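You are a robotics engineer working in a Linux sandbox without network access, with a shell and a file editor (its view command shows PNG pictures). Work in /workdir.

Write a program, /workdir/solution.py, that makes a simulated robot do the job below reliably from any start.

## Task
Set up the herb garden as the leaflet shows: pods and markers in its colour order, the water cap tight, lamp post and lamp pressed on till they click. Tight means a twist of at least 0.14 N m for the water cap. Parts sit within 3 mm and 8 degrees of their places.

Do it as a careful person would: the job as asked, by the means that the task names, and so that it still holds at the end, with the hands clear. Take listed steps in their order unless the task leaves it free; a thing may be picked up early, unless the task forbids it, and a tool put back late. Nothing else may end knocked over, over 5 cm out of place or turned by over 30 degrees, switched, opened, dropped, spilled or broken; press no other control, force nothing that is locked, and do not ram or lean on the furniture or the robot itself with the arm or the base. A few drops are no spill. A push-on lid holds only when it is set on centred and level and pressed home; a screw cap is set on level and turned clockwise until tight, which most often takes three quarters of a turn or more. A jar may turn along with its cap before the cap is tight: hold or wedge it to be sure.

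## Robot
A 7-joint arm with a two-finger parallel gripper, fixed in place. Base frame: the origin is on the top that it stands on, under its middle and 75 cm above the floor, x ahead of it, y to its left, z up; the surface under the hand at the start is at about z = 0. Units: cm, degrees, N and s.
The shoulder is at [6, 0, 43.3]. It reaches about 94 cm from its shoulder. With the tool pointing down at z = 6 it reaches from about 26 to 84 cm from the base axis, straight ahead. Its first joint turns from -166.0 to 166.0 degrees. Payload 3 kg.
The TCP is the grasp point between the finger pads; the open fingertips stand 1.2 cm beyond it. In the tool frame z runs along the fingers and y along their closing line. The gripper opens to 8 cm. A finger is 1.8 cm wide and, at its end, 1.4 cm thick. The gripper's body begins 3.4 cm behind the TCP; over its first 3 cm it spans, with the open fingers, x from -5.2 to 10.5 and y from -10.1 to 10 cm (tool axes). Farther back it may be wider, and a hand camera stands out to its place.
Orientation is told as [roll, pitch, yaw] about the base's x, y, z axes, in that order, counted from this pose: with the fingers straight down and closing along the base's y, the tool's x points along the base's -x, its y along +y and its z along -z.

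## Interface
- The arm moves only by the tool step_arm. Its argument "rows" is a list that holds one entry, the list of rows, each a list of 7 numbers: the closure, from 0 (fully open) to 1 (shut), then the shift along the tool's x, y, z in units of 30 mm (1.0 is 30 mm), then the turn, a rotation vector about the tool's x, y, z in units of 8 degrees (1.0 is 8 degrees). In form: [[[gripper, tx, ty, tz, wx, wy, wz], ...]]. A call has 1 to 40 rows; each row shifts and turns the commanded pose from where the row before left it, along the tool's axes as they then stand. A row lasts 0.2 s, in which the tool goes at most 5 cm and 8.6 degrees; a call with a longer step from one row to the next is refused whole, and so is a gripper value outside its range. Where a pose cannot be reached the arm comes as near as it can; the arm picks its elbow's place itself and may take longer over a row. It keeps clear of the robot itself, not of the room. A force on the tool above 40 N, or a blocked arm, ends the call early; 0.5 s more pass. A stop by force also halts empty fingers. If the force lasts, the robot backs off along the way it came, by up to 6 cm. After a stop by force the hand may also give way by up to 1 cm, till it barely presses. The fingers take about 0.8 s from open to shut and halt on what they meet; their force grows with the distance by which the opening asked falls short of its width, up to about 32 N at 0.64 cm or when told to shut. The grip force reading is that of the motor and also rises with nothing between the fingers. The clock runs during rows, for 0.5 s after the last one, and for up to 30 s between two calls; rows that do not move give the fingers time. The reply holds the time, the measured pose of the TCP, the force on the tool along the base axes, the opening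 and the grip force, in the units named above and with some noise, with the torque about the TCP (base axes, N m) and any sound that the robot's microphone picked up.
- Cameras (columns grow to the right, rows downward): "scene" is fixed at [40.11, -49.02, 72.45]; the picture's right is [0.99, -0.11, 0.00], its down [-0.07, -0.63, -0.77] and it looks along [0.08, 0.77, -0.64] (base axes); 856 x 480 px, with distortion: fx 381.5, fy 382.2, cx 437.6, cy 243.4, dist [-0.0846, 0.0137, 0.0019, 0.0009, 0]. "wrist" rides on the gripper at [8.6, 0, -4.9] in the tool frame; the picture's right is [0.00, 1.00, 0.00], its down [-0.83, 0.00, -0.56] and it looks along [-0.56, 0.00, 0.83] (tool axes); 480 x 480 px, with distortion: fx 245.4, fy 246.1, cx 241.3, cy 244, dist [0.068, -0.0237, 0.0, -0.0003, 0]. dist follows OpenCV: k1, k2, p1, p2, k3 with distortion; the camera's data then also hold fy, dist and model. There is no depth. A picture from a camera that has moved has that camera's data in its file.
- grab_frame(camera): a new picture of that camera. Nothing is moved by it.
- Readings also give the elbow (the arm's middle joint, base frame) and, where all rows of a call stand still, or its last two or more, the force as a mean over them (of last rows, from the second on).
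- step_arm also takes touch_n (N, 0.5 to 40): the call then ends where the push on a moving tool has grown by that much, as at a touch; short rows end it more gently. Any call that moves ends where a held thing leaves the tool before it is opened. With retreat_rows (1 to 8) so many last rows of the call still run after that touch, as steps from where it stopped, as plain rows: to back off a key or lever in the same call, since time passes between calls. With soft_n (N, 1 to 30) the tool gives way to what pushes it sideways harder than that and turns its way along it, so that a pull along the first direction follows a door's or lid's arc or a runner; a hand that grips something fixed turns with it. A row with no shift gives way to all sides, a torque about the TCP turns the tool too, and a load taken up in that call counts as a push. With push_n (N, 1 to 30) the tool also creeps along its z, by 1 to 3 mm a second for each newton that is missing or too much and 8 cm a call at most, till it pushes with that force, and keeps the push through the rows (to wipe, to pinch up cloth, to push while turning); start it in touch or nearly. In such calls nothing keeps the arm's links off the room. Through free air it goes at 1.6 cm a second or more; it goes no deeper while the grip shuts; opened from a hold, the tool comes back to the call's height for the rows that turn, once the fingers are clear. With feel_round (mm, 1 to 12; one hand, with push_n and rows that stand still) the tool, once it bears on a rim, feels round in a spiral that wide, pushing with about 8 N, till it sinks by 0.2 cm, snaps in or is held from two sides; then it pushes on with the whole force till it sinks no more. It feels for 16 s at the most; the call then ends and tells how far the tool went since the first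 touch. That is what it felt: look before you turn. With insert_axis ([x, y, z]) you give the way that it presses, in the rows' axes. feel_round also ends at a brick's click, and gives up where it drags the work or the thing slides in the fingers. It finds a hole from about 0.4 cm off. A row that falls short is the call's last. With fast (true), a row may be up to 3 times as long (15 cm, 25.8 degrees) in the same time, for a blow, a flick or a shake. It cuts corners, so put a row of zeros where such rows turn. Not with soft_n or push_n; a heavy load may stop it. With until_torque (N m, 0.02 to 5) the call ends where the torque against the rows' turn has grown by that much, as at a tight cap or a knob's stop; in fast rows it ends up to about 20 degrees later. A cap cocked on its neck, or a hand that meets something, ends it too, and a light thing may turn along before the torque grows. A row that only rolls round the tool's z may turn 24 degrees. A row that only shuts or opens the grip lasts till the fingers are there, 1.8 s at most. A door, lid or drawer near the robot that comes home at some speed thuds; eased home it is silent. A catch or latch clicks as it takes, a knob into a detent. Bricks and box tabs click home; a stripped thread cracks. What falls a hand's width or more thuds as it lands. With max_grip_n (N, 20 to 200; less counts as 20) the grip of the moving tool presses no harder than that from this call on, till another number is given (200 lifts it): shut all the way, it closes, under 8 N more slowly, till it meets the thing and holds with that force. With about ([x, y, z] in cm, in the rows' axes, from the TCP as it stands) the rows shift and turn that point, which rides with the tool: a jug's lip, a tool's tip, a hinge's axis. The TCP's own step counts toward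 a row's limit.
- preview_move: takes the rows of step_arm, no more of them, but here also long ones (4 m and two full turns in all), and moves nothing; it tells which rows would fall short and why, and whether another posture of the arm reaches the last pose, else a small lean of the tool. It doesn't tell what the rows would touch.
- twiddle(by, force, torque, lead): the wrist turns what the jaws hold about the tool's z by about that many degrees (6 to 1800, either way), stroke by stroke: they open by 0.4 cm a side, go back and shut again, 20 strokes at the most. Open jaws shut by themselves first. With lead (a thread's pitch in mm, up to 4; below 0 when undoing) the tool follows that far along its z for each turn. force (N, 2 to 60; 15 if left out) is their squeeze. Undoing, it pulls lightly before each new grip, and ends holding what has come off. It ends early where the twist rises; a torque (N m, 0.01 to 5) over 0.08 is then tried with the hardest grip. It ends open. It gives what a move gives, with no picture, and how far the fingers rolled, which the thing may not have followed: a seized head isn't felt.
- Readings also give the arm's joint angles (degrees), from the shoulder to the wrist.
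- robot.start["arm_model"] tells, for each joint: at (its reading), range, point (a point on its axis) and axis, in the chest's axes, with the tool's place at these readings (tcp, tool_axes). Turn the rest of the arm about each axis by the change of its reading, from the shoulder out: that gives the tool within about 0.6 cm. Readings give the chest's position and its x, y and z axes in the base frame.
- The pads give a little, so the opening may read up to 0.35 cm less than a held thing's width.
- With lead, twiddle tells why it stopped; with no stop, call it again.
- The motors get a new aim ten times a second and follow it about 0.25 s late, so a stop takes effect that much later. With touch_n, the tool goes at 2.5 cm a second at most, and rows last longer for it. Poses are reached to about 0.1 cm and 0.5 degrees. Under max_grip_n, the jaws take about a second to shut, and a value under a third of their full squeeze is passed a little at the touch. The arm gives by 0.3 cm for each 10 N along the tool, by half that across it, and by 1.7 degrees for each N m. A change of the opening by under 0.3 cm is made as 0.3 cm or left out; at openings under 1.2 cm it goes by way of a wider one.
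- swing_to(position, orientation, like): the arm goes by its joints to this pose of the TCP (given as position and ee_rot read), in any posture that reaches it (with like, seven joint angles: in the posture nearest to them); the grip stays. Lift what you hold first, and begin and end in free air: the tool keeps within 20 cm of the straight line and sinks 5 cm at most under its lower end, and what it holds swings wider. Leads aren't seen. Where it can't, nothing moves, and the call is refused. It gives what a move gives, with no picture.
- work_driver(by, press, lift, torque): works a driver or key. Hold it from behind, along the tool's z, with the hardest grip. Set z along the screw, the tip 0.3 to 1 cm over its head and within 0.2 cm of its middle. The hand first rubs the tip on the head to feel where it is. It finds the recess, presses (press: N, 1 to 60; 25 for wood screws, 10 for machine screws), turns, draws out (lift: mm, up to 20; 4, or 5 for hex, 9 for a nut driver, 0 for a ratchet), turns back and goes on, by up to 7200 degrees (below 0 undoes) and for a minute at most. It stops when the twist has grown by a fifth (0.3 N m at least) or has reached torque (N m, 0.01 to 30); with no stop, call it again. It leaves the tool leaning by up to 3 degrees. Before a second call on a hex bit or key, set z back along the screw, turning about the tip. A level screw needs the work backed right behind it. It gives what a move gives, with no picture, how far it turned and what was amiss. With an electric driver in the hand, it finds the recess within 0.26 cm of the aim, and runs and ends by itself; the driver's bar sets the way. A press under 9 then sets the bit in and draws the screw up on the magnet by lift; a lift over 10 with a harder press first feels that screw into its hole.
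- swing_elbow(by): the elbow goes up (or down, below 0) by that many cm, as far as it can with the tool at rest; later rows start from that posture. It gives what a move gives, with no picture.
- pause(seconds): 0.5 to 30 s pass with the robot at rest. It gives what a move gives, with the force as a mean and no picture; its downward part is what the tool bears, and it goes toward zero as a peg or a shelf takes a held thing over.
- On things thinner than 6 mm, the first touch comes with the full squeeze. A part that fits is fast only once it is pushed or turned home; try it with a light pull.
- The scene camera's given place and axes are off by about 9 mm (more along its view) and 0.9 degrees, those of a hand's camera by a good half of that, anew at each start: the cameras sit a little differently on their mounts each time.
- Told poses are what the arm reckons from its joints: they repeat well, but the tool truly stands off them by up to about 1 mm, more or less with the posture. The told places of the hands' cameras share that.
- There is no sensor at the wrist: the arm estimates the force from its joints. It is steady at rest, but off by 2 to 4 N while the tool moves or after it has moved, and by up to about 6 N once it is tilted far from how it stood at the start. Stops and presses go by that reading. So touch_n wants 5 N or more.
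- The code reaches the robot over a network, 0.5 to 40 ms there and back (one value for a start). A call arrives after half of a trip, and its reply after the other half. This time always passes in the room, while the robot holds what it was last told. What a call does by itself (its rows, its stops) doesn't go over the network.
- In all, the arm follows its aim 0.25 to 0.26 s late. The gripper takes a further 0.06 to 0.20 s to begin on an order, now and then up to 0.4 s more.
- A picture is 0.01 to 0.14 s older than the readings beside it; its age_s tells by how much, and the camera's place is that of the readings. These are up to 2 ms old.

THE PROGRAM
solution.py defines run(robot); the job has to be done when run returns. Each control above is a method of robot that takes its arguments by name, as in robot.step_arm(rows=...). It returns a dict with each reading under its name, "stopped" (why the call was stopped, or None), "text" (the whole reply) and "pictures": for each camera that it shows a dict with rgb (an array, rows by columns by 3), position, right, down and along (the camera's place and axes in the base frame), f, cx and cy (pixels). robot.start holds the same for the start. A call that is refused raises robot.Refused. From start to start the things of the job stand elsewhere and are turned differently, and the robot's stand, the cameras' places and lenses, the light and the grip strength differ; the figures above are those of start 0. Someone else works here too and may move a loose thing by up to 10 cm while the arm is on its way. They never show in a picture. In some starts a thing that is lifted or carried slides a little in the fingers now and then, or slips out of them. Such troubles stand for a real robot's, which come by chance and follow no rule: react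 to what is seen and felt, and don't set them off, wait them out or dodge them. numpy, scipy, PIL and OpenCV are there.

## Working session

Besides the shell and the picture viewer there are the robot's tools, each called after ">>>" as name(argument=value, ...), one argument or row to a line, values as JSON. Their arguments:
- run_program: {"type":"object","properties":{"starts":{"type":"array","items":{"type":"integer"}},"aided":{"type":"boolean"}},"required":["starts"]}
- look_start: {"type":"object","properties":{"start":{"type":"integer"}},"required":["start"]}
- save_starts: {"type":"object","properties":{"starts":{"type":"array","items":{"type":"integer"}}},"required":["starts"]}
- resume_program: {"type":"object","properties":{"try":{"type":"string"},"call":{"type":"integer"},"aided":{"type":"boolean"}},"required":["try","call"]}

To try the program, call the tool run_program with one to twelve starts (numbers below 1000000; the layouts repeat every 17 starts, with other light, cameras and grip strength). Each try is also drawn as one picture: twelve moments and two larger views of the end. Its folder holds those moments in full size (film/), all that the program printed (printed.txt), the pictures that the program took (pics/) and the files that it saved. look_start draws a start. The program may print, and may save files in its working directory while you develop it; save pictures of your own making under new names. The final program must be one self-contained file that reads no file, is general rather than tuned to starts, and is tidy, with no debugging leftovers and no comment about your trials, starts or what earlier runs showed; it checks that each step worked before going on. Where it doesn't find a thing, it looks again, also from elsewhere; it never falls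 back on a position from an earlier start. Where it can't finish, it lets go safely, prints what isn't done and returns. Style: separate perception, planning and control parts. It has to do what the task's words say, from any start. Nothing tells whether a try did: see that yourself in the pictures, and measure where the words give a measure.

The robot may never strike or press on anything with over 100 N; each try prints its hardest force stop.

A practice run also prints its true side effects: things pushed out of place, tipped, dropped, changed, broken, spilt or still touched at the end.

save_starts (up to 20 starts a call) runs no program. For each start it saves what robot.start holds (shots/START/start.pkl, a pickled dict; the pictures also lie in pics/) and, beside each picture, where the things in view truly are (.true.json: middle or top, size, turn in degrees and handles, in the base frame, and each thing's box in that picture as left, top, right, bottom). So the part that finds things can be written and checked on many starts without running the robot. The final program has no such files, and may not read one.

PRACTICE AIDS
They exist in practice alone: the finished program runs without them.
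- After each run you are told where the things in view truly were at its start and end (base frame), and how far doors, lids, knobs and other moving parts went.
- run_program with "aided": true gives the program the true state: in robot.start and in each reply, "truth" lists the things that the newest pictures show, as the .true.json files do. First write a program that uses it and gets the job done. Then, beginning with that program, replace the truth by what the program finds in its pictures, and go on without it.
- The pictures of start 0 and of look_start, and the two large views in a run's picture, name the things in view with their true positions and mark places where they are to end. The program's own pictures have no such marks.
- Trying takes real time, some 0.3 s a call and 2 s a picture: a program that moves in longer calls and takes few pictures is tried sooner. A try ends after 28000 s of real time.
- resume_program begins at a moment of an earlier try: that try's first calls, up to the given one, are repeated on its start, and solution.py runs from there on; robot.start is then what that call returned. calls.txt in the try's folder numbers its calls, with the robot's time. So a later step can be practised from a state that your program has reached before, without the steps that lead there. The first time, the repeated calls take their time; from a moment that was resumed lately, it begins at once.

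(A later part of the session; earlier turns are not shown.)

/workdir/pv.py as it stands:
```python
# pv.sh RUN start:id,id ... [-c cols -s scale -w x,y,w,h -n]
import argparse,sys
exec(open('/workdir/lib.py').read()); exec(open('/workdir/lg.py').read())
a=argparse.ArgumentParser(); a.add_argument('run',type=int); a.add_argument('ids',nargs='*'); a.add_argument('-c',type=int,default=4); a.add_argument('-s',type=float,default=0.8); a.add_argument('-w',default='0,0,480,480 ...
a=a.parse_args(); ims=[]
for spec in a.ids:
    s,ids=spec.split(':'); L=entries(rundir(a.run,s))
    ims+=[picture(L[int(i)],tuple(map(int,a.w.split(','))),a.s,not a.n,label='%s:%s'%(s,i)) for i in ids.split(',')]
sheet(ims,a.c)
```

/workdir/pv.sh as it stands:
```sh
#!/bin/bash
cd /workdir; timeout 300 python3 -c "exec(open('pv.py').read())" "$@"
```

>>> run_program(
  starts=[36,37,73,42,35],
)

```text
start 36: the program ran to its end; ended at 354 s after 180 calls; force stops 0; side effects: none; picture: runs/025_start36/film.png
truly, at the start (base frame, cm): net pot middle [13.9, 36.0, 4.1], turned -49.0 degrees; seed pod middle [22.4, 42.9, 4.6], turned 9.0 degrees; pod dome middle [28.0, -11.1, 3.4], turned -57.0 degrees; herb marker middle [18.0, -5.8, 3.4], turned -90.0 degrees; net pot middle [31.0, 41.0, 4.1], turned -90.0 degrees; seed pod middle [21.7, 26.7, 4.6], turned -127.0 degrees; pod dome middle [28.6, -18.4, 3.4], turned 167.0 degrees; herb marker middle [18.0, 4.2, 3.4], turned -90.0 degrees; net pot middle [26.2, 49.6, 4.1], turned 53.0 degrees; seed pod middle [13.7, 46.0, 4.6], turned -117.0 degrees; pod dome middle [39.5, -9.6, 3.4], turned -90.0 degrees; herb marker middle [18.0, -10.8, 3.4], turned -90.0 degrees; net pot middle [41.1, 47.1, 4.1], turned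 148.0 degrees; seed pod middle [23.9, 34.9, 4.6], turned -123.0 degrees; pod dome middle [46.9, -18.1, 3.4], turned -28.0 degrees; herb marker middle [18.0, -0.8, 3.4], turned -90.0 degrees
truly, at the end (base frame, cm): net pot middle [13.9, 36.0, 4.1], turned -49.0 degrees; pod dome middle [28.0, -11.1, 3.4], turned -57.0 degrees; pod dome middle [28.6, -18.4, 3.4], turned 167.0 degrees; herb marker middle [33.7, 1.2, 10.5], turned -115.0 degrees; seed pod middle [13.7, 46.0, 4.6], turned -117.0 degrees; pod dome middle [39.5, -9.6, 3.4], turned -90.0 degrees; herb marker middle [31.3, 16.0, 9.2], turned -90.0 degrees; net pot middle [41.1, 47.1, 4.1], turned 148.0 degrees; pod dome middle [46.9, -18.1, 3.4], turned -28.0 degrees; herb marker middle [18.0, -0.9, 3.4], turned -91.0 degrees; float gauge middle [22.5, -17.8, 6.2], turned -90.0 degrees; water cap middle [17.5, 11.2, 2.2], turned -90.0 degrees; lamp post middle [17.5, 19.7, 9.6], turned -90.0 degrees; lamp bar middle [24.5, 8.7, 2.6], turned -90.0 degrees; herb trough middle [36.2, 15.7, 5.7], turned -90.0 degrees; herb garden board middle [39.0, 15.7, 1.8], turned -90.0 degrees
267 s: the red marker stands otherwise than thought
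275 s: no way to [33.   1.5 12.4]
284 s: no way to [33.   1.5 12.4]
317 s: the red marker stands otherwise than thought
327 s: the red marker stands otherwise than thought
345 s: the red marker stands otherwise than thought
354 s: the red marker stands otherwise than thought
Not done: red marker, purple marker, float gauge, water cap, lamp post, lamp
end 354 s, real 645 s

start 37: the program ran to its end; ended at 748 s after 387 calls; force stops 0; side effects: none; picture: runs/025_start37/film.png
truly, at the start (base frame, cm): net pot middle [9.7, 33.0, 2.9], turned -71.0 degrees; seed pod middle [26.2, 27.3, 4.6], turned -154.0 degrees; pod dome middle [29.1, -10.5, 3.4], turned -47.0 degrees; herb marker middle [18.0, -5.8, 3.4], turned -90.0 degrees; net pot middle [29.0, 49.0, 4.1], turned -67.0 degrees; seed pod middle [17.5, 49.5, 4.6], turned -9.0 degrees; pod dome middle [31.0, -17.8, 3.4], turned -90.0 degrees; herb marker middle [18.0, 4.2, 3.4], turned -90.0 degrees; net pot middle [39.5, 49.2, 4.1], turned -90.0 degrees; seed pod middle [14.9, 40.7, 4.6], turned -65.0 degrees; pod dome middle [39.5, -9.6, 3.4], turned -90.0 degrees; herb marker middle [18.0, -10.8, 3.4], turned -90.0 degrees; net pot middle [27.9, 40.2, 4.1], turned 47.0 degrees; seed pod middle [36.4, 40.7, 4.6], turned 32.0 degrees; pod dome middle [48.7, -14.4, 3.4], turned 21.0 degrees; herb marker middle [18.0, -0.8, 3.4], turned -90.0 degrees
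truly, at the end (base frame, cm): net pot middle [9.7, 33.0, 2.9], turned -71.0 degrees; seed pod middle [26.2, 27.3, 4.6], turned -154.0 degrees; pod dome middle [29.1, -10.5, 3.4], turned -47.0 degrees; herb marker middle [31.2, 30.2, 9.2], turned -92.0 degrees; net pot middle [29.0, 49.0, 4.1], turned -67.0 degrees; seed pod middle [17.5, 49.5, 4.6], turned -9.0 degrees; pod dome middle [31.0, -17.8, 3.4], turned -90.0 degrees; herb marker middle [31.0, 23.1, 9.2], turned -92.0 degrees; net pot middle [39.5, 49.2, 4.1], turned -90.0 degrees; seed pod middle [14.9, 40.7, 4.6], turned -65.0 degrees; pod dome middle [39.5, -9.6, 3.4], turned -90.0 degrees; herb marker middle [30.8, 15.9, 9.2], turned -91.0 degrees; net pot middle [27.9, 40.2, 4.1], turned 47.0 degrees; seed pod middle [36.4, 40.7, 4.6], turned 32.0 degrees; pod dome middle [48.7, -14.4, 3.4], turned 21.0 degrees; herb marker middle [30.6, 8.7, 9.2], turned -91.0 degrees
68 s: the finger did not get in between the markers
338 s: the finger did not get in between the markers
736 s: the water cap did not go in
736 s: there is no place to put the water cap down
736 s: there is no place to put the water cap down
736 s: there is no place to put the water cap down
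736 s: there is no place to put the water cap down
there is no place to put the water cap down
there is no place to put the water cap down
Not done: water cap, lamp post, lamp
end 748 s, real 1546 s

start 73: the program ran to its end; ended at 1042 s after 569 calls; force stops 0; side effects: none; picture: runs/025_start73/film.png
truly, at the start (base frame, cm): net pot middle [31.0, 54.2, 4.1], turned -90.0 degrees; seed pod middle [17.5, 41.2, 4.6], turned 99.0 degrees; pod dome middle [31.0, -4.6, 3.4], turned -90.0 degrees; herb marker middle [18.0, -0.8, 3.4], turned -90.0 degrees; net pot middle [10.9, 47.3, 2.9], turned -118.0 degrees; seed pod middle [30.5, 45.3, 4.6], turned 71.0 degrees; pod dome middle [30.8, -15.3, 3.4], turned 5.0 degrees; herb marker middle [18.0, 9.2, 3.4], turned -90.0 degrees; net pot middle [39.1, 51.2, 4.1], turned -112.0 degrees; seed pod middle [36.1, 43.7, 4.6], turned -81.0 degrees; pod dome middle [38.0, -5.4, 3.4], turned -169.0 degrees; herb marker middle [18.0, -5.8, 3.4], turned -90.0 degrees; net pot middle [24.0, 43.2, 4.1], turned -165.0 degrees; seed pod middle [22.2, 32.2, 4.6], turned 44.0 degrees; pod dome middle [44.2, -15.7, 3.4], turned 8.0 degrees; herb marker middle [18.0, 4.2, 3.4], turned -90.0 degrees
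truly, at the end (base frame, cm): net pot middle [31.0, 54.2, 4.1], turned -90.0 degrees; seed pod middle [17.5, 41.2, 4.6], turned 99.0 degrees; pod dome middle [31.0, -4.6, 3.4], turned -90.0 degrees; herb marker middle [31.4, 35.2, 9.2], turned -90.0 degrees; net pot middle [10.9, 47.3, 2.9], turned -118.0 degrees; seed pod middle [30.5, 45.3, 4.6], turned 71.0 degrees; pod dome middle [30.8, -15.3, 3.4], turned 5.0 degrees; herb marker middle [31.4, 28.0, 9.2], turned -90.0 degrees; net pot middle [39.1, 51.2, 4.1], turned -112.0 degrees; seed pod middle [36.1, 43.7, 4.6], turned -81.0 degrees; pod dome middle [38.0, -5.4, 3.4], turned -169.0 degrees; herb marker middle [31.4, 20.9, 9.2], turned -90.0 degrees; net pot middle [24.0, 43.2, 4.1], turned -165.0 degrees; seed pod middle [22.2, 32.2, 4.6], turned 44.0 degrees; pod dome middle [44.2, -15.7, 3.4], turned 8.0 degrees; herb marker middle [31.4, 13.7, 9.2], turned -90.0 degrees
99 s: the red marker stands otherwise than thought
106 s: the red marker stands otherwise than thought
116 s: the red marker stands otherwise than thought
125 s: the red marker stands otherwise than thought
244 s: the red marker did not go in
250 s: there is no place to put the red marker down
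The herb garden is set up.
end 1042 s, real 1966 s

start 42: the program ran to its end; ended at 608 s after 320 calls; force stops 0; side effects: none; picture: runs/025_start42/film.png
truly, at the start (base frame, cm): net pot middle [31.0, 54.2, 4.1], turned -90.0 degrees; seed pod middle [17.6, 35.4, 4.6], turned 130.0 degrees; pod dome middle [31.0, -4.6, 3.4], turned -90.0 degrees; herb marker middle [18.0, -0.8, 3.4], turned -90.0 degrees; net pot middle [24.6, 46.9, 4.1], turned -62.0 degrees; seed pod middle [13.1, 50.0, 4.6], turned -131.0 degrees; pod dome middle [31.8, -14.5, 3.4], turned -91.0 degrees; herb marker middle [18.0, 9.2, 3.4], turned -90.0 degrees; net pot middle [39.5, 54.2, 4.1], turned -90.0 degrees; seed pod middle [9.5, 41.8, 3.4], turned -153.0 degrees; pod dome middle [39.5, -4.6, 3.4], turned -90.0 degrees; herb marker middle [18.0, -5.8, 3.4], turned -90.0 degrees; net pot middle [39.5, 46.0, 4.1], turned -90.0 degrees; seed pod middle [24.5, 36.8, 4.6], turned 127.0 degrees; pod dome middle [40.7, -13.0, 3.4], turned -109.0 degrees; herb marker middle [18.0, 4.2, 3.4], turned -90.0 degrees
truly, at the end (base frame, cm): net pot middle [31.0, 54.2, 4.1], turned -90.0 degrees; seed pod middle [17.6, 35.4, 4.6], turned 130.0 degrees; pod dome middle [31.0, -4.6, 3.4], turned -90.0 degrees; herb marker middle [31.3, 35.4, 9.2], turned -90.0 degrees; pod dome middle [31.8, -14.5, 3.4], turned -91.0 degrees; herb marker middle [20.2, 18.4, 1.5], turned 14.0 degrees; net pot middle [39.5, 54.2, 4.1], turned -90.0 degrees; seed pod middle [9.5, 41.8, 3.4], turned -153.0 degrees; pod dome middle [39.5, -4.6, 3.4], turned -90.0 degrees; herb marker middle [31.2, 21.0, 9.2], turned -90.0 degrees; net pot middle [39.5, 46.0, 4.1], turned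 -90.0 degrees; seed pod middle [24.5, 36.8, 4.6], turned 127.0 degrees; pod dome middle [40.7, -13.0, 3.4], turned -109.0 degrees; herb marker middle [31.3, 13.8, 9.2], turned -90.0 degrees; float gauge middle [22.5, -12.8, 6.2], turned -90.0 degrees; water cap middle [52.7, -11.0, 2.2], turned 154.0 degrees
118 s: the red marker slipped out of the fingers
501 s: no way was found to take a marker
523 s: no way was found to take a marker
546 s: no way was found to take a marker
569 s: no way was found to take a marker
586 s: no way was found to take a marker
608 s: no way was found to take a marker
Not done: red marker, float gauge, water cap, lamp post, lamp
end 608 s, real 1054 s

start 35: the program ran to its end; ended at 588 s after 328 calls; force stops 0; side effects: none; picture: runs/025_start35/film.png
truly, at the start (base frame, cm): net pot middle [29.5, 42.5, 4.1], turned 151.0 degrees; seed pod middle [11.2, 45.9, 3.4], turned 143.0 degrees; pod dome middle [31.0, -9.6, 3.4], turned -90.0 degrees; herb marker middle [18.0, -5.8, 3.4], turned -90.0 degrees; net pot middle [14.0, 36.9, 4.1], turned -12.0 degrees; seed pod middle [22.8, 35.4, 4.6], turned -156.0 degrees; pod dome middle [29.3, -17.3, 3.4], turned 35.0 degrees; herb marker middle [18.0, 4.2, 3.4], turned -90.0 degrees; net pot middle [41.3, 49.2, 4.1], turned -94.0 degrees; seed pod middle [8.2, 29.7, 3.4], turned -51.0 degrees; pod dome middle [38.9, -14.6, 3.4], turned 138.0 degrees; herb marker middle [18.0, -10.8, 3.4], turned -90.0 degrees; net pot middle [18.4, 45.2, 4.1], turned 90.0 degrees; seed pod middle [26.6, 27.7, 4.6], turned 169.0 degrees; pod dome middle [46.5, -16.5, 3.4], turned -10.0 degrees; herb marker middle [18.0, -0.8, 3.4], turned -90.0 degrees
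truly, at the end (base frame, cm): net pot middle [29.5, 42.5, 4.1], turned 151.0 degrees; seed pod middle [11.2, 45.9, 3.4], turned 143.0 degrees; pod dome middle [31.0, -9.6, 3.4], turned -90.0 degrees; herb marker middle [31.3, 30.3, 9.2], turned -90.0 degrees; net pot middle [14.0, 36.8, 4.1], turned -12.0 degrees; seed pod middle [22.8, 35.4, 4.6], turned -156.0 degrees; herb marker middle [31.3, 23.1, 9.2], turned -91.0 degrees; net pot middle [41.3, 49.2, 4.1], turned -94.0 degrees; seed pod middle [8.2, 29.7, 3.4], turned -51.0 degrees; herb marker middle [31.3, 15.9, 9.2], turned -90.0 degrees; net pot middle [18.4, 45.1, 4.1], turned 90.0 degrees; seed pod middle [26.6, 27.7, 4.6], turned 169.0 degrees; pod dome middle [46.5, -16.5, 3.4], turned -10.0 degrees; herb marker middle [31.4, 8.7, 9.2], turned -90.0 degrees; float gauge middle [40.1, 1.1, 6.6], turned -52.0 degrees; water cap middle [15.9, 8.6, 2.2], turned -88.0 degrees
300 s: the red marker stands otherwise than thought
534 s: the fingers met something on their way down
540 s: the water cap stands otherwise than thought
540 s: no way was found to take a water cap
557 s: no way was found to take a water cap
573 s: no way was found to take a water cap
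588 s: no way was found to take a water cap
Not done: water cap, lamp post, lamp
end 588 s, real 1108 s
```

```bash
cd /workdir && cat > lo.sh <<'E'
#!/bin/bash
# lo.sh RUN START [from-pattern] : condensed log
f=$(printf "/workdir/runs/%03d_start%s/out.txt" $1 $2)
grep -v "found \|near \|option" $f | sed -n "/${3:-trough}/,\$p" | awk '/^ +pic /{p=p" #"$2; next} {print $0 p; p=""}' | sed 's/stopped in row/sir/; s/the tool went since the first touch/went/; s/it sank and bears again, or is held from two sides/SANK/; s/  */ /g' | cut -c1-${W:-190} | head -${N:-200}
E
chmod +x lo.sh; ./lo.sh 25 73
```

```text
 trough [36.21 20.58 8.8 ] [0. 0. 0.01] mount [ 0.21 -0.16 -1.12] [ 0.26 -0.07 -0.27] Match(share=(0.98), visible=(1061.0), views=11)
 track [-0. 0.] 0.00 0.99 1061
 missing []
 == 21 s (real 125) red marker [18.01 9.17 3.4 ] station score -1.9 width 3.60
 access p=[18.22 9.17 5.57] yaw 0 pitch 40 roll 0 leg [2. 1.5 4.9] [-87. 87. 63. 161. -76. 90. 71.]
 access p=[33.99 5.97 12.62] yaw -30 pitch 40 roll 0 leg [0. 0. 5.3] [-43. 6. 43. 154. 18. 58. 17.]
 locate red marker [0.01 0.06 0. ] [0. 0. 0.53] 0.86 26 / 0.86 26 #11
 locate red marker [ 0.01 -0.03 0. ] [ 0. 0. -0.86] 0.82 64 / 0.75 38 #12
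 63.6 [18.33 9.44 6.3 ] F [-1.1, -0.4, -0.8] gap 4.1 ['sir 10: TOUCH']
 dipped 0.24 -0.21 of -1.32 [-1.1 -0.4 -0.8]
 nudged -0.16 -0.18 [-0.8 -2.9 -1.6]
 wedged -0.13 -1.28 [ 0.5 -4.3 0.7] ((0.39), (0.08))
 gripped 3.53 [ 0.4 -2.7 -0.8]
 held: staying 0.88 slid 0.91 foot [ 0.04 -0.02 -0.36] turn [-0.02 0.64 0.02] #13
 track [0.03 0.03] 0.02 0.98 156
 86.1 [34.01 5.98 12.65] F [0.4, -0.7, 0.1] gap 3.53 ['sir 21: TOUCH']
 lowered 0.04 of 1.65
 == 91 s (real 226) red marker [33.84 6.11 10.45] seat score -0.6 width 3.60
 access p=[33.84 6.11 12.62] yaw -30 pitch -10 roll 0 leg [0. 0. 5.3] [ 18. 7. 10. 153. 147. -18. -91.]
 access p=[31.34 28.21 11.32] yaw 0 pitch -10 roll 0 leg [0. 0. 5.3] [ 52. 21. 7. 133. 152. -24. -97.]
 locate red marker [-0.03 -0.1 -0.01] [ -6. -10.63 0.99] 0.83 24 / 0.83 24 #14
99 s: the red marker stands otherwise than thought
 == 99 s (real 241) red marker [33.81 6.01 10.44] seat score -1.3 width 3.60
 access p=[33.41 6.23 12.56] yaw -29 pitch -17 roll 0 leg [0. 0. 5.4] [ 92. 10. -55. 158. 142. -12. -76.]
 access p=[31.34 28.21 11.32] yaw 0 pitch -5 roll 0 leg [0. 0. 5.3] [ 39. 23. 16. 130. 158. -27. -106.]
 locate red marker [ 0.28 -0.12 -0.01] [-3.88 -7.66 3.39] 0.70 24 / 0.68 25 #15
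106 s: the red marker stands otherwise than thought
 == 106 s (real 252) red marker [34.1 5.89 10.43] seat score -2.3 width 3.60
 access p=[33.33 6.25 12.65] yaw -26 pitch -26 roll 0 leg [0. 0. 5.4] [116. 24. -73. 160. 151. -4. -79.]
 access p=[31.34 28.21 11.53] yaw 0 pitch -5 roll 0 leg [0. 0. 5.3] [ 39. 22. 16. 130. 157. -28. -106.]
 locate red marker [ 0.04 -0.04 -0. ] [-0.75 -1.38 -0.46] 0.76 27 / 0.76 27 #16
 locate red marker [-0.46 0.27 -0.01] [ 11.84 19.02 -11.49] 0.85 71 / 0.90 39 #17
116 s: the red marker stands otherwise than thought
 == 119 s (real 271) red marker [33.68 6.12 10.41] seat score -0.7 width 3.60
 access p=[33.68 6.12 12.58] yaw -38 pitch -10 roll 0 leg [0. 0. 5.3] [ 24. 8. 4. 152. 149. -19. -85.]
 access p=[31.34 28.21 11.32] yaw 0 pitch -10 roll 0 leg [0. 0. 5.3] [ 52. 21. 7. 133. 152. -24. -97.]
 locate red marker [ 0.13 -0.06 -0.01] [-6.14 -9.5 9.26] 0.84 23 / 0.84 23 #18
125 s: the red marker stands otherwise than thought
 == 125 s (real 283) red marker [33.81 6.06 10.41] seat score -1.7 width 3.60
 access p=[33.26 6.36 12.49] yaw -28 pitch -11 roll 0 leg [0. 0. 5.4] [ 36. 6. -5. 155. 145. -16. -88.]
 access p=[31.13 28.21 11.32] yaw 0 pitch -0 roll 0 leg [ 0. -2.8 4.6] [ 26. 24. 25. 131. 158. -28. -112.]
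 locate red marker [ 0.01 -0.05 -0.01] [-0.91 -1.59 0.58] 0.82 25 / 0.82 25 #19
 locate red marker [ 0.2 -0.08 0.04] [-2.68 -4.83 -0.44] 0.83 58 / 0.79 36 #20
 gripped 3.53 [ 0.9 -0.2 1.2]
 refused [ 18.7 5.6 13.6 156.3 137.3 -16.8 -78.3] [ 23.04 5.21 16.78 156.87 72.01 2.6 -18.65]
 refused [-23.4 22.3 61. 140.5 128.1 -16.9 -85.2] [-18.84 15.71 59.39 148.92 58.96 2.65 -16.1 ]
 refused [-26.5 38.5 69.8 129.1 125.2 -22.1 -93.8] [-23.98 29.2 67.04 138.46 78.67 -7.21 -43.87]
 refused [-24.6 37.2 68. 126.3 119.6 -14.4 -90.6] [-21.77 23.89 64.75 141.74 52.6 4.09 -17.3 ]
 refused [-25.7 53. 77. 119.8 120.2 -27.9 -99.7] [-23.45 38.86 71.84 132.26 75.33 -11.08 -47.8 ]
 refused [-21.5 41.9 70.3 121.2 114.7 -13.3 -90. ] [-20.22 26.24 65.9 139.19 50.15 4.64 -17. ]
 refused [ -22.2 55.5 77.9 115.7 122.2 -29. -104.3] [-21.12 40.53 72.44 129.53 76.67 -11.81 -50.87]
 refused [-18.5 41.9 69.6 118.6 117.5 -12.5 -93.4] [-16.39 25.51 63.69 137.97 53.66 4.85 -20.2 ]
 refused [ -20.6 55.5 77.8 115.5 120.3 -28.8 -102.9] [-20.05 40.53 72.37 129.39 75.4 -11.68 -49.93]
 refused [-17.3 42. 69.9 118.4 115.5 -12.9 -92.1] [-15.79 25.56 63.84 137.87 52.66 4.65 -19.55]
 refused [ -19.4 54.9 77.4 115. 121.3 -28.7 -103.9] [-19.25 40.13 72.1 129.06 76.07 -11.61 -50.6 ]
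 refused [-16.8 42.4 70.1 117.7 116.5 -13.6 -93.3] [-15.54 25.76 63.94 137.52 53.16 4.3 -20.15]
 refused [ -19.2 54.8 77.3 114.6 121.7 -28.4 -104.6] [-19.12 40.06 72.04 128.79 76.33 -11.41 -51.07]
 refused [-15.9 41.2 68.9 117.6 117.6 -12.5 -93.7] [-15.09 25.16 63.34 137.47 53.71 4.85 -20.35]
 refused [ -19.5 55.1 77.7 115.1 120.5 -28.7 -103.5] [-19.32 40.26 72.3 129.13 75.53 -11.61 -50.33]
 refused [-16.1 40.5 68.9 118.5 116.3 -11.5 -92. ] [-15.19 24.81 63.34 137.92 53.06 5.35 -19.5 ]
 refused [ -19.2 54.5 77.2 114.8 122.4 -28.5 -104.7] [-19.12 39.86 71.97 128.93 76.8 -11.48 -51.13]
 refused [-16.1 40.8 68.7 118. 118.2 -12. -94. ] [-15.19 24.96 63.24 137.67 54.01 5.1 -20.5 ]
 refused [ -19.7 55.4 77.9 115.3 119.9 -29. -103.1] [-19.45 40.46 72.44 129.26 75.13 -11.81 -50.07]
 refused [-16.9 42.3 70.2 118.2 114.9 -13.1 -91.8] [-15.59 25.71 63.99 137.77 52.36 4.55 -19.4 ]
 refused [ -19. 54.8 77.4 114.9 121.2 -28.5 -103.9] [-18.98 40.06 72.1 128.99 76. -11.48 -50.6 ]
 refused [-16.3 41.6 69.5 118. 116.6 -12.7 -93.2] [-15.29 25.36 63.64 137.67 53.21 4.75 -20.1 ]
 refused [ -19.6 55.6 78.1 115.3 119.9 -28.8 -103.2] [-19.38 40.6 72.57 129.26 75.13 -11.68 -50.13]
 refused [-16.1 41.2 69.4 118.6 115.5 -12. -91.6] [-15.19 25.16 63.59 137.97 52.66 5.1 -19.3 ]
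244 s: the red marker did not go in
 held: staying 0.53 slid 0.91 foot [-0.57 -0.54 0.3 ] turn [-0.28 12.88 0.13] #21
 track [-0.04 -0.04] -0.00 0.97 119
250 s: there is no place to put the red marker down
 held: staying 0.90 slid 0.91 foot [-0.05 -0.03 0.01] turn [ 0.07 -0.12 0.07] #22
 track [-0.01 -0.01] -0.00 0.98 148
 263.4 [33.57 5.94 12.55] F [0.6, 0.3, 1.3] gap 3.53 ['sir 20: TOUCH']
 lowered 0.17 of 1.65
 == 268 s (real 546) red marker [33.79 6.05 10.45] seat score -0.3 width 3.60
 access p=[33.79 6.05 12.41] yaw 15 pitch -10 roll 0 leg [2.3 0.5 4.8] [ -17. 10. 38. 150. 151. -14. -148.]
 access p=[31.29 28.15 11.11] yaw -0 pitch -10 roll 0 leg [0. 0. 5.4] [ 53. 21. 6. 133. 153. -24. -97.]
 locate red marker [ 0.09 -0.07 0. ] [-0. -0. -1.25] 0.91 30 / 0.91 30 #23
 locate red marker [-0.01 -0. 0.03] [-0.04 -0.01 -0.17] 0.93 73 / 0.87 41 #24
 gripped 3.55 [ 1.1 -0.1 1.9]
 held: staying 0.88 slid 0.92 foot [ 0.09 -0.03 0.09] turn [ 0.15 -6.03 -0.03] #25
 track [ 0. -0.02] 0.03 0.99 199
 296.9 [31.38 28.19 11.19] F [1.3, -0.4, 2.4] gap 3.55 ['sir 21: TOUCH']
 lowered 0.01 of 1.65
 track [0. 0.03] 0.03 0.98 187 #26
 seated red marker [ 0.01 -0.02 -0. ] 0.90 27
 == 302 s (real 625) purple marker [18.04 4.16 3.4 ] station score -3.9 width 3.60
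 access p=[18.66 4.16 5.78] yaw -0 pitch 49 roll 0 leg [2.3 0.8 4.9] [-90. 77. 64. 157. -65. 91. 59.]
 access p=[34.34 5.75 12.83] yaw -30 pitch 49 roll 0 leg [0. 0. 5.3] [ 38. 14. -38. 146. 30. 73. 5.]
 locate purple marker [0.04 0. 0. ] [ 0. 0. -1.49] 0.84 28 / 0.84 28 #27
 locate purple marker [ 0. -0. 0.] [0. 0. 0.39] 0.90 63 / 0.88 35 #28
 336.8 [18.73 4.34 6.27] F [1.1, -0.5, 0.9] gap 4.14 ['sir 10: TOUCH']
 dipped 0.27 -0.17 of -1.04 [ 1.1 -0.5 0.9]
 nudged -0.21 -0.17 [ 1.2 -1.6 -1.3]
 wedged -0.15 -1.01 [ 1.6 -3.2 1.4] ((0.41), (0.35))
 gripped 3.51 [ 1.4 -1.1 0.6]
 held: staying 0.78 slid 0.92 foot [ 0.55 -0.32 -0.01] turn [ 0.31 -8.96 -0.26] #29
 track [0.05 0.01] 0.08 0.97 145
 355.6 [34.31 5.71 12.97] F [1.0, -1.4, 0.3] gap 3.51 ['sir 21: TOUCH']
 lowered 0.06 of 1.65
 == 361 s (real 713) purple marker [33.87 6.07 10.45] seat score -0.4 width 3.60
 access p=[33.87 6.07 12.62] yaw -30 pitch -10 roll 0 leg [0. 0. 5.4] [ 17. 7. 10. 153. 147. -18. -91.]
 access p=[31.35 13.77 11.32] yaw 0 pitch -10 roll 0 leg [0. 0. 5.4] [ 34. 8. 10. 154. 142. -14. -100.]
 locate purple marker [-0.1 -0.08 0.01] [ 0.01 -0.01 -0.06] 0.90 27 / 0.90 27 #30
 locate purple marker [-0.01 0.02 0.02] [-0.03 0.02 0.16] 0.95 66 / 0.92 39 #31
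 gripped 3.53 [ 0.3 -0.2 2.5]
 held: staying 0.81 slid 0.87 foot [-0.52 -0.01 0.02] turn [ 0.01 10.91 0.07] #32
 track [-0. 0.] 0.04 0.98 158
 394.1 [31.43 13.75 12.89] F [0.4, -1.2, 0.9] gap 3.53 ['sir 8: TOUCH']
 lowered 1.54 of 1.65
 397.8 [31.4 13.81 11.39] F [0.7, -0.1, 0.5] gap 3.53 ['went: [-0.03, 0.04, -1.48]', 'sir 3: SANK']
 felt 0.04 off [-0.09 0.03 0.04]
 track [-0.04 0.01] 0.00 0.98 152 #33
 seated purple marker [-0. -0. 0.01] 0.90 27
 == 403 s (real 803) green marker [18.05 -0.84 3.4 ] station score -4.5 width 3.60
 access p=[18.26 -0.84 5.78] yaw -179 pitch -30 roll 0 leg [ 1.2 -0.1 2.5] [ 14. 40. -20. 147. -158. -27. -28.]
 access p=[33.75 5.88 12.83] yaw 75 pitch -30 roll 0 leg [0. 0. 5.3] [ -69. 23. 45. 155. -135. -20. 35.]
 locate green marker [-0.05 -0.08 0. ] [ 0. 0. -0.43] 0.67 45 / 0.67 45 #34
 locate green marker [-0.02 -0.02 0. ] [0. 0. 0.23] 0.68 99 / 0.67 54 #35
 447.5 [18.2 -0.74 6.3 ] F [2.2, -0.2, 1.4] gap 4.12 ['sir 10: TOUCH']
 dipped 0.26 -0.13 of -1.03 [ 2.2 -0.2 1.4]
 nudged -0.23 -0.11 [ 2.3 -2.8 0. ]
 wedged -0.22 -1.01 [ 1.3 -1.8 -0.9] ((0.47), (0.41))
 gripped 3.53 [ 0.9 -1. 1.1]
 held: staying 0.89 slid 0.93 foot [-0. 0.17 -0.02] turn [-0.26 -8.12 0.13] #36
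 track [-0. -0.04] -0.12 0.97 101
 470.1 [33.8 6.02 12.91] F [0.1, -1.2, 1.5] gap 3.53 ['sir 22: TOUCH']
 lowered 0.00 of 1.65
 == 475 s (real 904) green marker [33.77 6.05 10.45] seat score -1.6 width 3.60
 access p=[33.82 6.25 12.41] yaw 75 pitch 10 roll 0 leg [ 0. -2.8 4.6] [ 62. 24. -54. 144. -158. -28. 95.]
 access p=[31.12 35.36 11.11] yaw 180 pitch 10 roll 0 leg [0. 0. 5.4] [ 88. 32. -35. 119. -160. -29. 41.]
 locate green marker [0.11 0.36 0.01] [ 7.23 -2.01 -0.83] 0.88 23 / 0.88 23 #37
 locate green marker [-0.07 -0.24 -0.02] [-7.22 2.06 0.01] 0.94 60 / 0.92 36 #38
 gripped 3.55 [ 1. -1.8 0.9]
 refused [ 66.7 26.2 -60.6 144.7 -151.1 -28.9 87. ] [ 69.43 14.66 -51.73 145.63 -105.22 -7.74 28.67]
 refused [ 67.9 17.6 -45.5 136.7 -141.2 -10.3 69.8] [ 67.56 14.17 -28.55 143.71 -70.62 3.5 -27.1 ]
 refused [ 91.7 31. -50.8 122.7 -144.3 -17.8 59.3] [ 92.14 25.05 -45.27 131.89 -90.68 -5.81 -5.8 ]
 refused [ 96.2 31.6 -46. 118.1 -142.2 -12.2 53. ] [ 96.88 25.78 -43.55 128.75 -87.89 -1.91 -11. ]
 refused [ 106.3 37. -51.7 113.2 -140.4 -13.9 51.7] [106.67 30.2 -49.93 125.26 -83.9 -2.56 -13.87]
 refused [ 113.1 42. -56.2 108.8 -138.5 -14.7 51. ] [111.2 33.54 -52.93 122.33 -82.63 -3.09 -14.33]
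 refused [ 116.3 45.4 -58.7 105.7 -136.8 -15.1 50.1] [113.34 35.8 -54.6 120.26 -81.5 -3.36 -14.93]
 held: staying 0.82 slid 0.84 foot [-0.07 -0.02 -0.01] turn [-0.07 -0.64 -0.06] #39
 track [ 0.05 -0. ] 0.07 0.98 185
 544.8 [31.12 35.36 11.12] F [0.8, -0.1, 0.4] gap 3.55 ['sir 22: TOUCH']
 lowered -0.00 of 1.65
 track [-0.05 -0. ] 0.00 0.98 174 #40
 seated green marker [-0.03 -0.04 0.02] 0.85 23
 == 550 s (real 1036) yellow marker [18.02 -5.84 3.4 ] station score -5.7 width 3.60
 access p=[18.23 -5.86 5.78] yaw 176 pitch -15 roll 0 leg [ 2.2 -1.1 4.9] [ 7. 27. -35. 157. -148. -17. -55.]
 access p=[33.65 5.89 12.83] yaw 45 pitch -15 roll 0 leg [0. 0. 5.3] [ -60. 7. 53. 157. -147. -12. 95.]
 locate yellow marker [-0.01 -0.08 0. ] [ 0. 0. -0.17] 0.91 35 / 0.91 35 #41
 locate yellow marker [-0.02 -0.01 0. ] [0. 0. 0.01] 0.94 85 / 0.92 50 #42
 gripped 3.53 [ 1.8 1.4 -0.1]
 held: staying 0.75 slid 0.80 foot [ 0.04 0.02 -0.01] turn [ 0.23 -1.32 -0.22] #43
 track [0.05 0.01] -0.26 0.97 134
 587.1 [33.71 5.94 12.93] F [1.0, -1.2, 1.0] gap 3.53 ['sir 20: TOUCH']
 lowered 0.03 of 1.65
 == 592 s (real 1107) yellow marker [33.78 6.06 10.45] seat score -1.3 width 3.60
 access p=[34.07 6.35 12.41] yaw 45 pitch 5 roll 0 leg [0. 0. 5.4] [ -9. 16. 29. 142. 160. -29. -187.]
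 access p=[30.93 20.97 11.11] yaw 180 pitch 5 roll 0 leg [0. 0. 5.4] [ 27. 17. 23. 142. 152. -22. 74.]
 locate yellow marker [ 0.05 -0.02 -0. ] [-0. -0. 4.22] 0.88 23 / 0.88 23 #44
 locate yellow marker [ 0.01 -0.01 -0.01] [-0.02 -0.02 0.16] 0.95 59 / 0.92 36 #45
 gripped 3.55 [ 1.2 -1. 1.7]
 held: staying 0.81 slid 0.83 foot [ 0.07 -0.03 0.33] turn [-0.21 -3.38 0.04] #46
 track [-0.04 -0.01] 0.02 0.97 230
 634.4 [30.92 20.95 11.1 ] F [1.6, -0.6, 2.1] gap 3.55 ['sir 20: TOUCH']
 lowered 0.09 of 1.65
 track [-0.03 -0.02] 0.02 0.98 218 #47
 seated yellow marker [ 0.03 -0.05 0.02] 0.86 24
 == 640 s (real 1187) float gauge [ 22.53 -12.83 6.2 ] seat score -0.5 width 1.20
 access p=[ 22.53 -12.83 10.8 ] yaw -150 pitch -10 roll 0 leg [0. 0. 4.6] [-35. 10. 15. 158. 151. -22. -22.]
 access p=[40.18 6.02 11.16] yaw -20 pitch -10 roll 0 leg [0. 0. 2.] [ 4. 12. 16. 141. 152. -21. -115.]
 locate float gauge [0.06 0.04 0. ] [0. 0. 0.] 0.89 34 / 0.89 34 #48
 locate float gauge [ 0.02 -0.01 0. ] [0. 0. 0.] 0.94 83 / 0.92 49 #49
 gripped 1.12 [ 0.9 -1.1 1.4]
 held: staying 0.75 slid 0.93 foot [ 0.36 -0.25 -0.26] turn [ 0.55 -2.88 -0.09] #50
 track [0.05 0.06] -0.04 0.97 123
 671.9 [40.28 6.04 18.19] F [1.4, 0.6, 1.2] gap 1.12 ['sir 9: TOUCH']
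 lowered 7.10 of 7.24
 687.6 [40.29 5.98 11.11] F [1.4, -0.9, -0.6] gap 1.12 ['went: [0.03, -0.05, -0.01]', 'sir 3: SANK']
 felt 0.02 off [ 0.01 -0.09 0.02]
 track [ 0.04 -0.07] 0.00 0.96 111 #51
 seated float gauge [ 0.02 -0.06 -0. ] 0.46 14
 == 696 s (real 1310) water cap [17.5 16.15 2.1 ] seat score -4.7 width 3.60
 access p=[17.5 16.15 3.25] yaw -10 pitch 30 roll 0 leg [3.9 5.5 6.8] [ 92. 19. -40. 160. 65. 43. -1.]
 access p=[33.86 6.01 11.7 ] yaw -40 pitch 30 roll 0 leg [0. 0. 5.6] [-102. 78. 79. 157. -64. 75. 86.]
 locate water cap [0.08 0.02 0. ] [0. 0. 0.] 0.87 22 / 0.87 22 #52
 locate water cap [ 0.03 -0.01 0. ] [0. 0. 0.] 0.88 37 / 0.81 15 #53
 gripped 3.47 [ 1.4 -1.5 1. ]
 held: staying 0.54 slid 0.92 foot [-0.17 0.16 0.3 ] turn [-0.08 9.31 -0.04] #54
 track [ 0.02 -0.01] 0.14 0.97 114
 held: staying 0.84 slid 0.85 foot [-0.05 0.11 0.06] turn [-0.15 6.03 -0.06] #55
 track [0.01 0.04] 0.11 0.96 124
 734.9 [33.81 6.13 12.18] F [0.0, -1.0, 0.9] gap 3.47 ['sir 9: TOUCH']
 lowered 0.77 of 0.50
 744.0 [33.85 6.04 11.65] F [-0.4, -0.6, 2.0] gap 3.47 ['went: [0.03, -0.07, -0.17]', 'sir 3: SANK']
 felt 0.24 off [-0.03 -0. 0.24]
 track [-0.05 -0.03] 0.11 0.96 108 #56
```

```bash
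cd /workdir && ./lo.sh 25 73 "pic 56 " ; ./pv.sh 25 73:14,15,16,17,18,19,20,21 -w 140,100,200,200 -s 1.9 -c 4
```

```text
 track [-0.05 -0.03] 0.11 0.96 108 #56
 seated water cap [ 0.03 -0.05 0.04] 0.83 24
 access p=[33.86 6. 11.8 ] yaw 40 pitch -0 roll 0 leg [0. 0. 5.6] [ -23. 15. 42. 147. 154. -24. -178.]
 locate water cap [0.02 0.03 0. ] [0. 0. 0.] 0.83 24 / 0.83 24 #57
 locate water cap [-0.03 0. 0. ] [0. 0. 0.] 0.86 56 / 0.80 33 #58
 789.2 [33.82 6.05 11.48] F [2.1, -1.2, 0.6] gap 5.36 ['fingers rolled: 400.0', 'strokes: 3']
 turned 400.0 False [33.92 5.9 11.46] [ 3. 25.4 20.2 147.4 133.7 -12.1 67.3]
 820.8 [33.68 5.96 11.31] F [1.6, -1.6, -1.1] gap 5.36 ['fingers rolled: 400.0', 'strokes: 3']
 turned 800.0 False [33.96 5.92 11.13] [ 4.6 26.5 16.4 145.1 143.2 -11.8 96.1]
 847.4 [33.96 5.9 11.04] F [1.3, -1.4, 0.0] gap 5.29 ['fingers rolled: 87.0', 'strokes: 3', 'stopped: the twist at the wrist rose to the torque asked for']
 turned 887.0 True [33.86 5.92 11.01] [-13.1 27.8 39. 156.5 94.1 -17.1 7.1]
 track [ 0.01 -0.06] 0.12 0.95 55 #59
 seated water cap [-0.01 -0.03 0.03] 0.85 23
 == 862 s (real 1659) lamp post [17.49 24.68 9.6 ] seat score -0.4 width 1.50
 access p=[17.49 24.82 15.3 ] yaw 90 pitch 40 roll 0 leg [0. 0. 4.6] [-20. 65. 88. 147. -56. 102. 32.]
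 access p=[40.83 24.6 20. ] yaw 90 pitch 40 roll 0 leg [0. 0. 4.1] [ 7. 13. 40. 130. -35. 76. -22.]
 locate lamp post [-0.07 0.01 0. ] [0. 0. 3.28] 0.64 62 / 0.64 62 #60
 locate lamp post [-0.01 0.02 0. ] [ 0. 0. -1.7] 0.67 154 / 0.68 92 #61
 gripped 1.48 [2.2 0.7 1.3]
 held: staying 0.53 slid 0.63 foot [-0.05 -0. 0.63] turn [ 0.01 -1.05 -0.18] #62
 track [0.01 0.03] 0.14 0.95 62
 906.7 [40.8 24.56 19.92] F [2.2, -0.4, 2.1] gap 1.48 ['sir 28: TOUCH']
 lowered 0.03 of 2.90
 track [ 0. -0.03] 0.29 0.95 66 #63
 seated lamp post [-0.09 0.06 0.01] 0.59 61
 access p=[40.83 24.47 23.9 ] yaw 45 pitch -0 roll 0 leg [0. 0. 4.1] [ 73. -13. -39. 149. -13. 42. -1.]
 923.8 [40.82 24.48 23.98] F [1.5, -1.0, 1.0] gap 0.0 ['sir 24: TOUCH']
 touched [40.82 24.48 23.98] [ 1.5 -1. 1. ]
 927.5 [40.89 24.5 23.87] F [-0.9, -3.9, 16.5] gap 0.0 ['heard: snap']
 pressed [40.89 24.5 23.87] [-0.9 -3.9 16.5] 1
 track [0.02 0.02] 0.19 0.95 121 #64
 seated lamp post [-0.05 -0.04 0. ] 0.59 58
 post top [40.82 24.47 22.71] was [40.86 24.48 22.7 ] [ 0.03 -0.06 0.1 ] Match(share=(0.60), visible=(110.0), views=2) #65 #66
 == 938 s (real 1792) lamp [24.52 13.67 2.55] seat score -3.1 width 4.90
 access p=[24.52 13.67 4.4 ] yaw -180 pitch 30 roll 0 leg [0. 0. 2.8] [ 99. 29. -39. 164. -154. 22. 41.]
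 access p=[40.82 24.46 24.01] yaw -180 pitch 30 roll -0 leg [0. 0. 5.1] [ 126. 29. -93. 134. -154. -24. 17.]
 refused [ 58.2 8. 28.3 147. -75.5 45.5 -15.1] [ 116.98 5.72 -100.55 164.49 -158.81 -8.19 -4. ]
 958.8 [27.05 9.41 18.58] F [1.8, 0.5, 0.2] gap 6.3 ['out of reach, approached as far as the arm can: row 6 (row 6: joint 4 at its end (1 is at the shoulder); short by 0.8 cm and 1.0 degrees
 locate lamp [-0.09 0.03 0. ] [ 0. 0. -0.13] 0.55 140 / 0.55 140 #67
 locate lamp [-0.02 -0.02 0. ] [ 0. 0. -0.08] 0.47 261 / 0.35 122 #68
 gripped 4.77 [ 0.5 -0.3 0.6]
 refused [ 88.5 25.6 -32.6 164.8 -150. 25.4 31.1] [ 136.36 14.16 -96.35 163.98 -157.79 -4.72 20. ]
 983.5 [25.5 13.55 19.48] F [1.4, -0.1, -2.5] gap 4.77 ["out of reach, approached as far as the arm can: row 2 (row 2: the arm would meet the robot's body; short by 0.5 cm and 0.0 degrees)"]
 refused [ -16. -13.3 40.7 173.8 -116.5 -0.2 -37.9] [ -54.37 -28.82 87.28 134.08 -153.75 -24.1 17. ]
 held: staying 0.26 slid 0.62 foot [-0.17 -0. -0.46] turn [0. 1.37 0.03] #69
 track [0.03 0.01] 0.15 0.80 12
 996.8 [41.18 24.52 25.8 ] F [1.9, -0.4, 2.9] gap 4.77 ['sir 11: TOUCH']
 lowered 1.35 of 1.90
 1002.1 [40.83 24.55 24.13] F [0.8, -0.1, -0.7] gap 4.77 ['went: [-0.32, 0.02, -1.65]', 'sir 3: SANK']
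 felt -0.33 off [-0.2 0.09 -0.33]
 track [0. 0.] 0.19 0.00 0 #70
 seated lamp [-0.02 -0.01 -0.05] 0.74 25
 access p=[40.82 24.46 24.71] yaw 45 pitch -0 roll -0 leg [0. 0. 5.1] [ -9. -16. 45. 149. 16. 44. -22.]
 1021.9 [40.85 24.44 24.9 ] F [1.5, -0.5, 0.6] gap 0.0 ['sir 18: TOUCH']
 touched [40.85 24.44 24.9 ] [ 1.5 -0.5 0.6]
 1027.1 [40.95 24.54 24.76] F [-3.9, -3.8, 24.0] gap 0.0 ['heard: snap']
 pressed [40.95 24.54 24.76] [-3.9 -3.8 24. ] 1
 track [0.02 0.01] 0.17 0.93 118 #71
 seated lamp [-0.04 -0.03 -0.01] 0.62 18
 track [ 0. -0.01] 0.18 0.96 204 #72 #73
 inspect green marker (array([ 0.01, -0.05, -0.04]), '0.87 27')
 inspect red marker (array([ 0.04, -0.01, -0.07]), '0.85 26')
 inspect yellow marker (array([ 0.04, -0.01, -0.05]), '0.90 26')
 inspect purple marker (array([ 0.05, 0.03, -0.03]), '0.89 32')
 inspect float gauge (array([-0.07, -0.04, -0.05]), '0.53 8')
 inspect water cap (array([-0. , -0.02, 0.08]), '0.83 15')
 inspect lamp post (array([0.01, 0.01, 0.01]), '0.74 49')
 inspect lamp (array([ 0.14, 0.05, -0.19]), '0.70 28')
The herb garden is set up.
end 1042 s, real 1966 s
```

View /workdir/tmp/m.png

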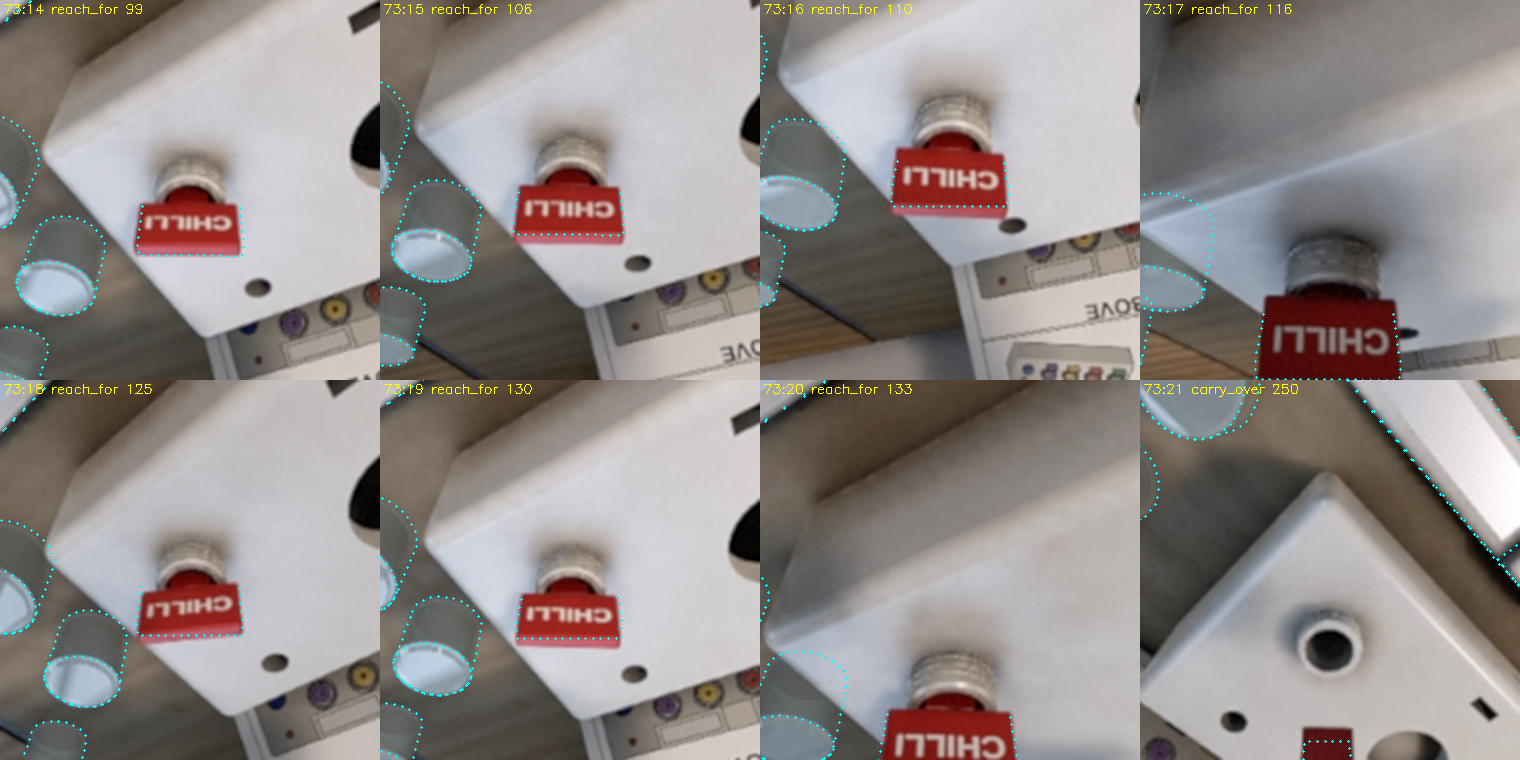

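```bash
cd /workdir && W=230 ./lo.sh 25 37 "float gauge \[" | tail -n +10 | head -60; echo; echo =====35; W=230 ./lo.sh 25 35 "== .*water cap" | head -30
```

```text
 lowered 0.07 of 7.24
 track [-0.07 0.04] -0.25 0.94 105 #49
 seated float gauge [-0.12 0.06 -0.02] 0.67 14
 == 633 s (real 1262) water cap [17.44 11.23 2.1 ] seat score -5.0 width 3.60
 access p=[17.44 11.23 3.25] yaw -10 pitch 30 roll 0 leg [2.8 2.8 4. ] [-61. 54. 51. 164. -74. 42. 80.]
 access p=[33.49 1.11 11.7 ] yaw -40 pitch 30 roll 0 leg [0. 0. 5.6] [-110. 80. 80. 156. -65. 81. 80.]
 refused [-34.6 36.4 71.2 143.6 29.4 24.1 -7.3] [-83.21 63.19 88.13 163.12 -72.76 59.3 86. ]
 locate water cap [0.09 0.08 0. ] [0. 0. 0.] 0.86 30 / 0.86 30 #50
 locate water cap [-0. 0. 0.] [0. 0. 0.] 0.86 30 / 0.00 0 #51
 gripped 3.47 [-0.8 -1.8 1.7]
 refused [-57.8 51.4 50. 164.5 -71.8 38.8 78.8] [-132.08 61.3 109.27 163.4 -54.17 71.03 68. ]
 held: staying 0.45 slid 0.93 foot [-0.2 0.19 0.41] turn [-0.14 -4.54 -0.08] #52
 track [0.09 0.01] -0.20 0.96 91
 held: staying 0.83 slid 0.91 foot [-0.01 0.05 -0.04] turn [-0.17 9.47 -0.02] #53
 track [-0.05 -0.05] 0.15 0.96 88
 679.8 [34. 0.9 11.91] F [0.4, 0.6, 1.9] gap 3.47 ['sir 11: TOUCH']
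 lowered 0.69 of 0.50
 685.4 [33.88 0.89 11.72] F [-1.2, -1.5, 1.0] gap 3.47 ['went: [-0.14, 0.02, -0.16]', 'sir 3: SANK']
 felt 0.50 off [-0.13 0.06 0.5 ]
 held: staying 0.87 slid 0.93 foot [-0.03 0.12 -0.02] turn [0.09 9.22 0.04] #54
 track [0.04 0.01] 0.05 0.97 131
 696.1 [33.71 0.62 11.8 ] F [0.2, 2.3, 0.6] gap 3.47 ['sir 11: TOUCH']
 lowered 0.58 of 0.50
 713.4 [32.97 0.64 11.62] F [4.5, -4.8, 3.1] gap 3.43 ['went: [-0.74, 0.03, 0.0]']
 felt 0.40 off [-0.75 0.01 0.4 ]
 held: staying 0.93 slid 0.94 foot [ 0. 0.02 -0.02] turn [-0.06 0.31 -0. ] #55
 track [-0.37 -0.08] -1.38 0.89 144
 726.9 [33.19 0.74 12. ] F [0.0, -0.2, 2.2] gap 3.43 ['sir 7: TOUCH']
 lowered 0.78 of 0.50
 732.6 [33.07 0.7 11.63] F [0.4, -1.5, 1.8] gap 3.43 ['went: [-0.12, -0.03, -0.33]', 'sir 3: SANK']
 felt 0.41 off [-0.13 0.01 0.41]
736 s: the water cap did not go in
736 s: there is no place to put the water cap down
736 s: there is no place to put the water cap down
736 s: there is no place to put the water cap down
736 s: there is no place to put the water cap down
there is no place to put the water cap down
there is no place to put the water cap down
 741.1 [33.85 0.69 12.12] F [0.7, -0.8, 1.7] gap 3.43 ['sir 19: TOUCH']
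Not done: water cap, lamp post, lamp
end 748 s, real 1546 s

=====35
 == 509 s (real 993) water cap [17.44 11.14 2.1 ] seat score -4.9 width 3.60
 access p=[17.44 11.14 3.25] yaw -10 pitch 30 roll 0 leg [2.8 2.8 4. ] [-61. 55. 51. 164. -74. 43. 80.]
 access p=[33.83 1. 11.7 ] yaw -40 pitch 30 roll 0 leg [0. 0. 5.6] [-108. 73. 80. 156. -61. 75. 77.]
 refused [-35.8 36.8 72.3 143.9 27.5 24.6 -5.7] [-83.22 63.34 88.7 163.27 -72.35 59.54 86. ]
 locate water cap [ 0.11 -0.04 0. ] [0. 0. 0.] 0.90 30 / 0.90 30 #47
 weak lamp [24.48 8.7 2.55] Match(share=(0.37), visible=(79.4), views=0)
 locate water cap [ 0. -0. 0.] [0. 0. 0.] 0.90 30 / 0.00 0 #48
 533.9 [17.63 11.1 4.6 ] F [1.3, 0.4, 1.4] gap 5.0 ['sir 6: TOUCH']
534 s: the fingers met something on their way down
 == 537 s (real 1030) water cap [17.55 11.1 2.1 ] station score -8.1 width 3.60
 access p=[17.55 11.1 3.25] yaw -10 pitch 30 roll 0 leg [2.9 2.7 4. ] [-73. 69. 55. 163. -83. 59. 83.]
 access p=[53.99 47.02 3.3 ] yaw 140 pitch 30 roll 0 leg [0. 0. 5.6] [ 52. 51. -3. 92. -41. 45. -58.]
 locate water cap [-1.59 -2.63 0. ] [0. 0. 0.] 0.87 22 / 0.87 22 #49
540 s: the water cap stands otherwise than thought
 refused [-10.7 47.5 101.8 147.8 -48.5 97.9 30.8] [ -7.87 53.09 84.21 162.99 -63.09 91.03 24. ] #50
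 track [-0.02 0.04] 0.04 0.95 56 #51 #52
 missing []
 track [-0.03 -0.01] 0.15 0.95 56 #53 #54 #55
 missing []
 track [0.02 0. ] 0.05 0.94 57 #56 #57 #58
 missing []
Not done: water cap, lamp post, lamp
end 588 s, real 1108 s
```

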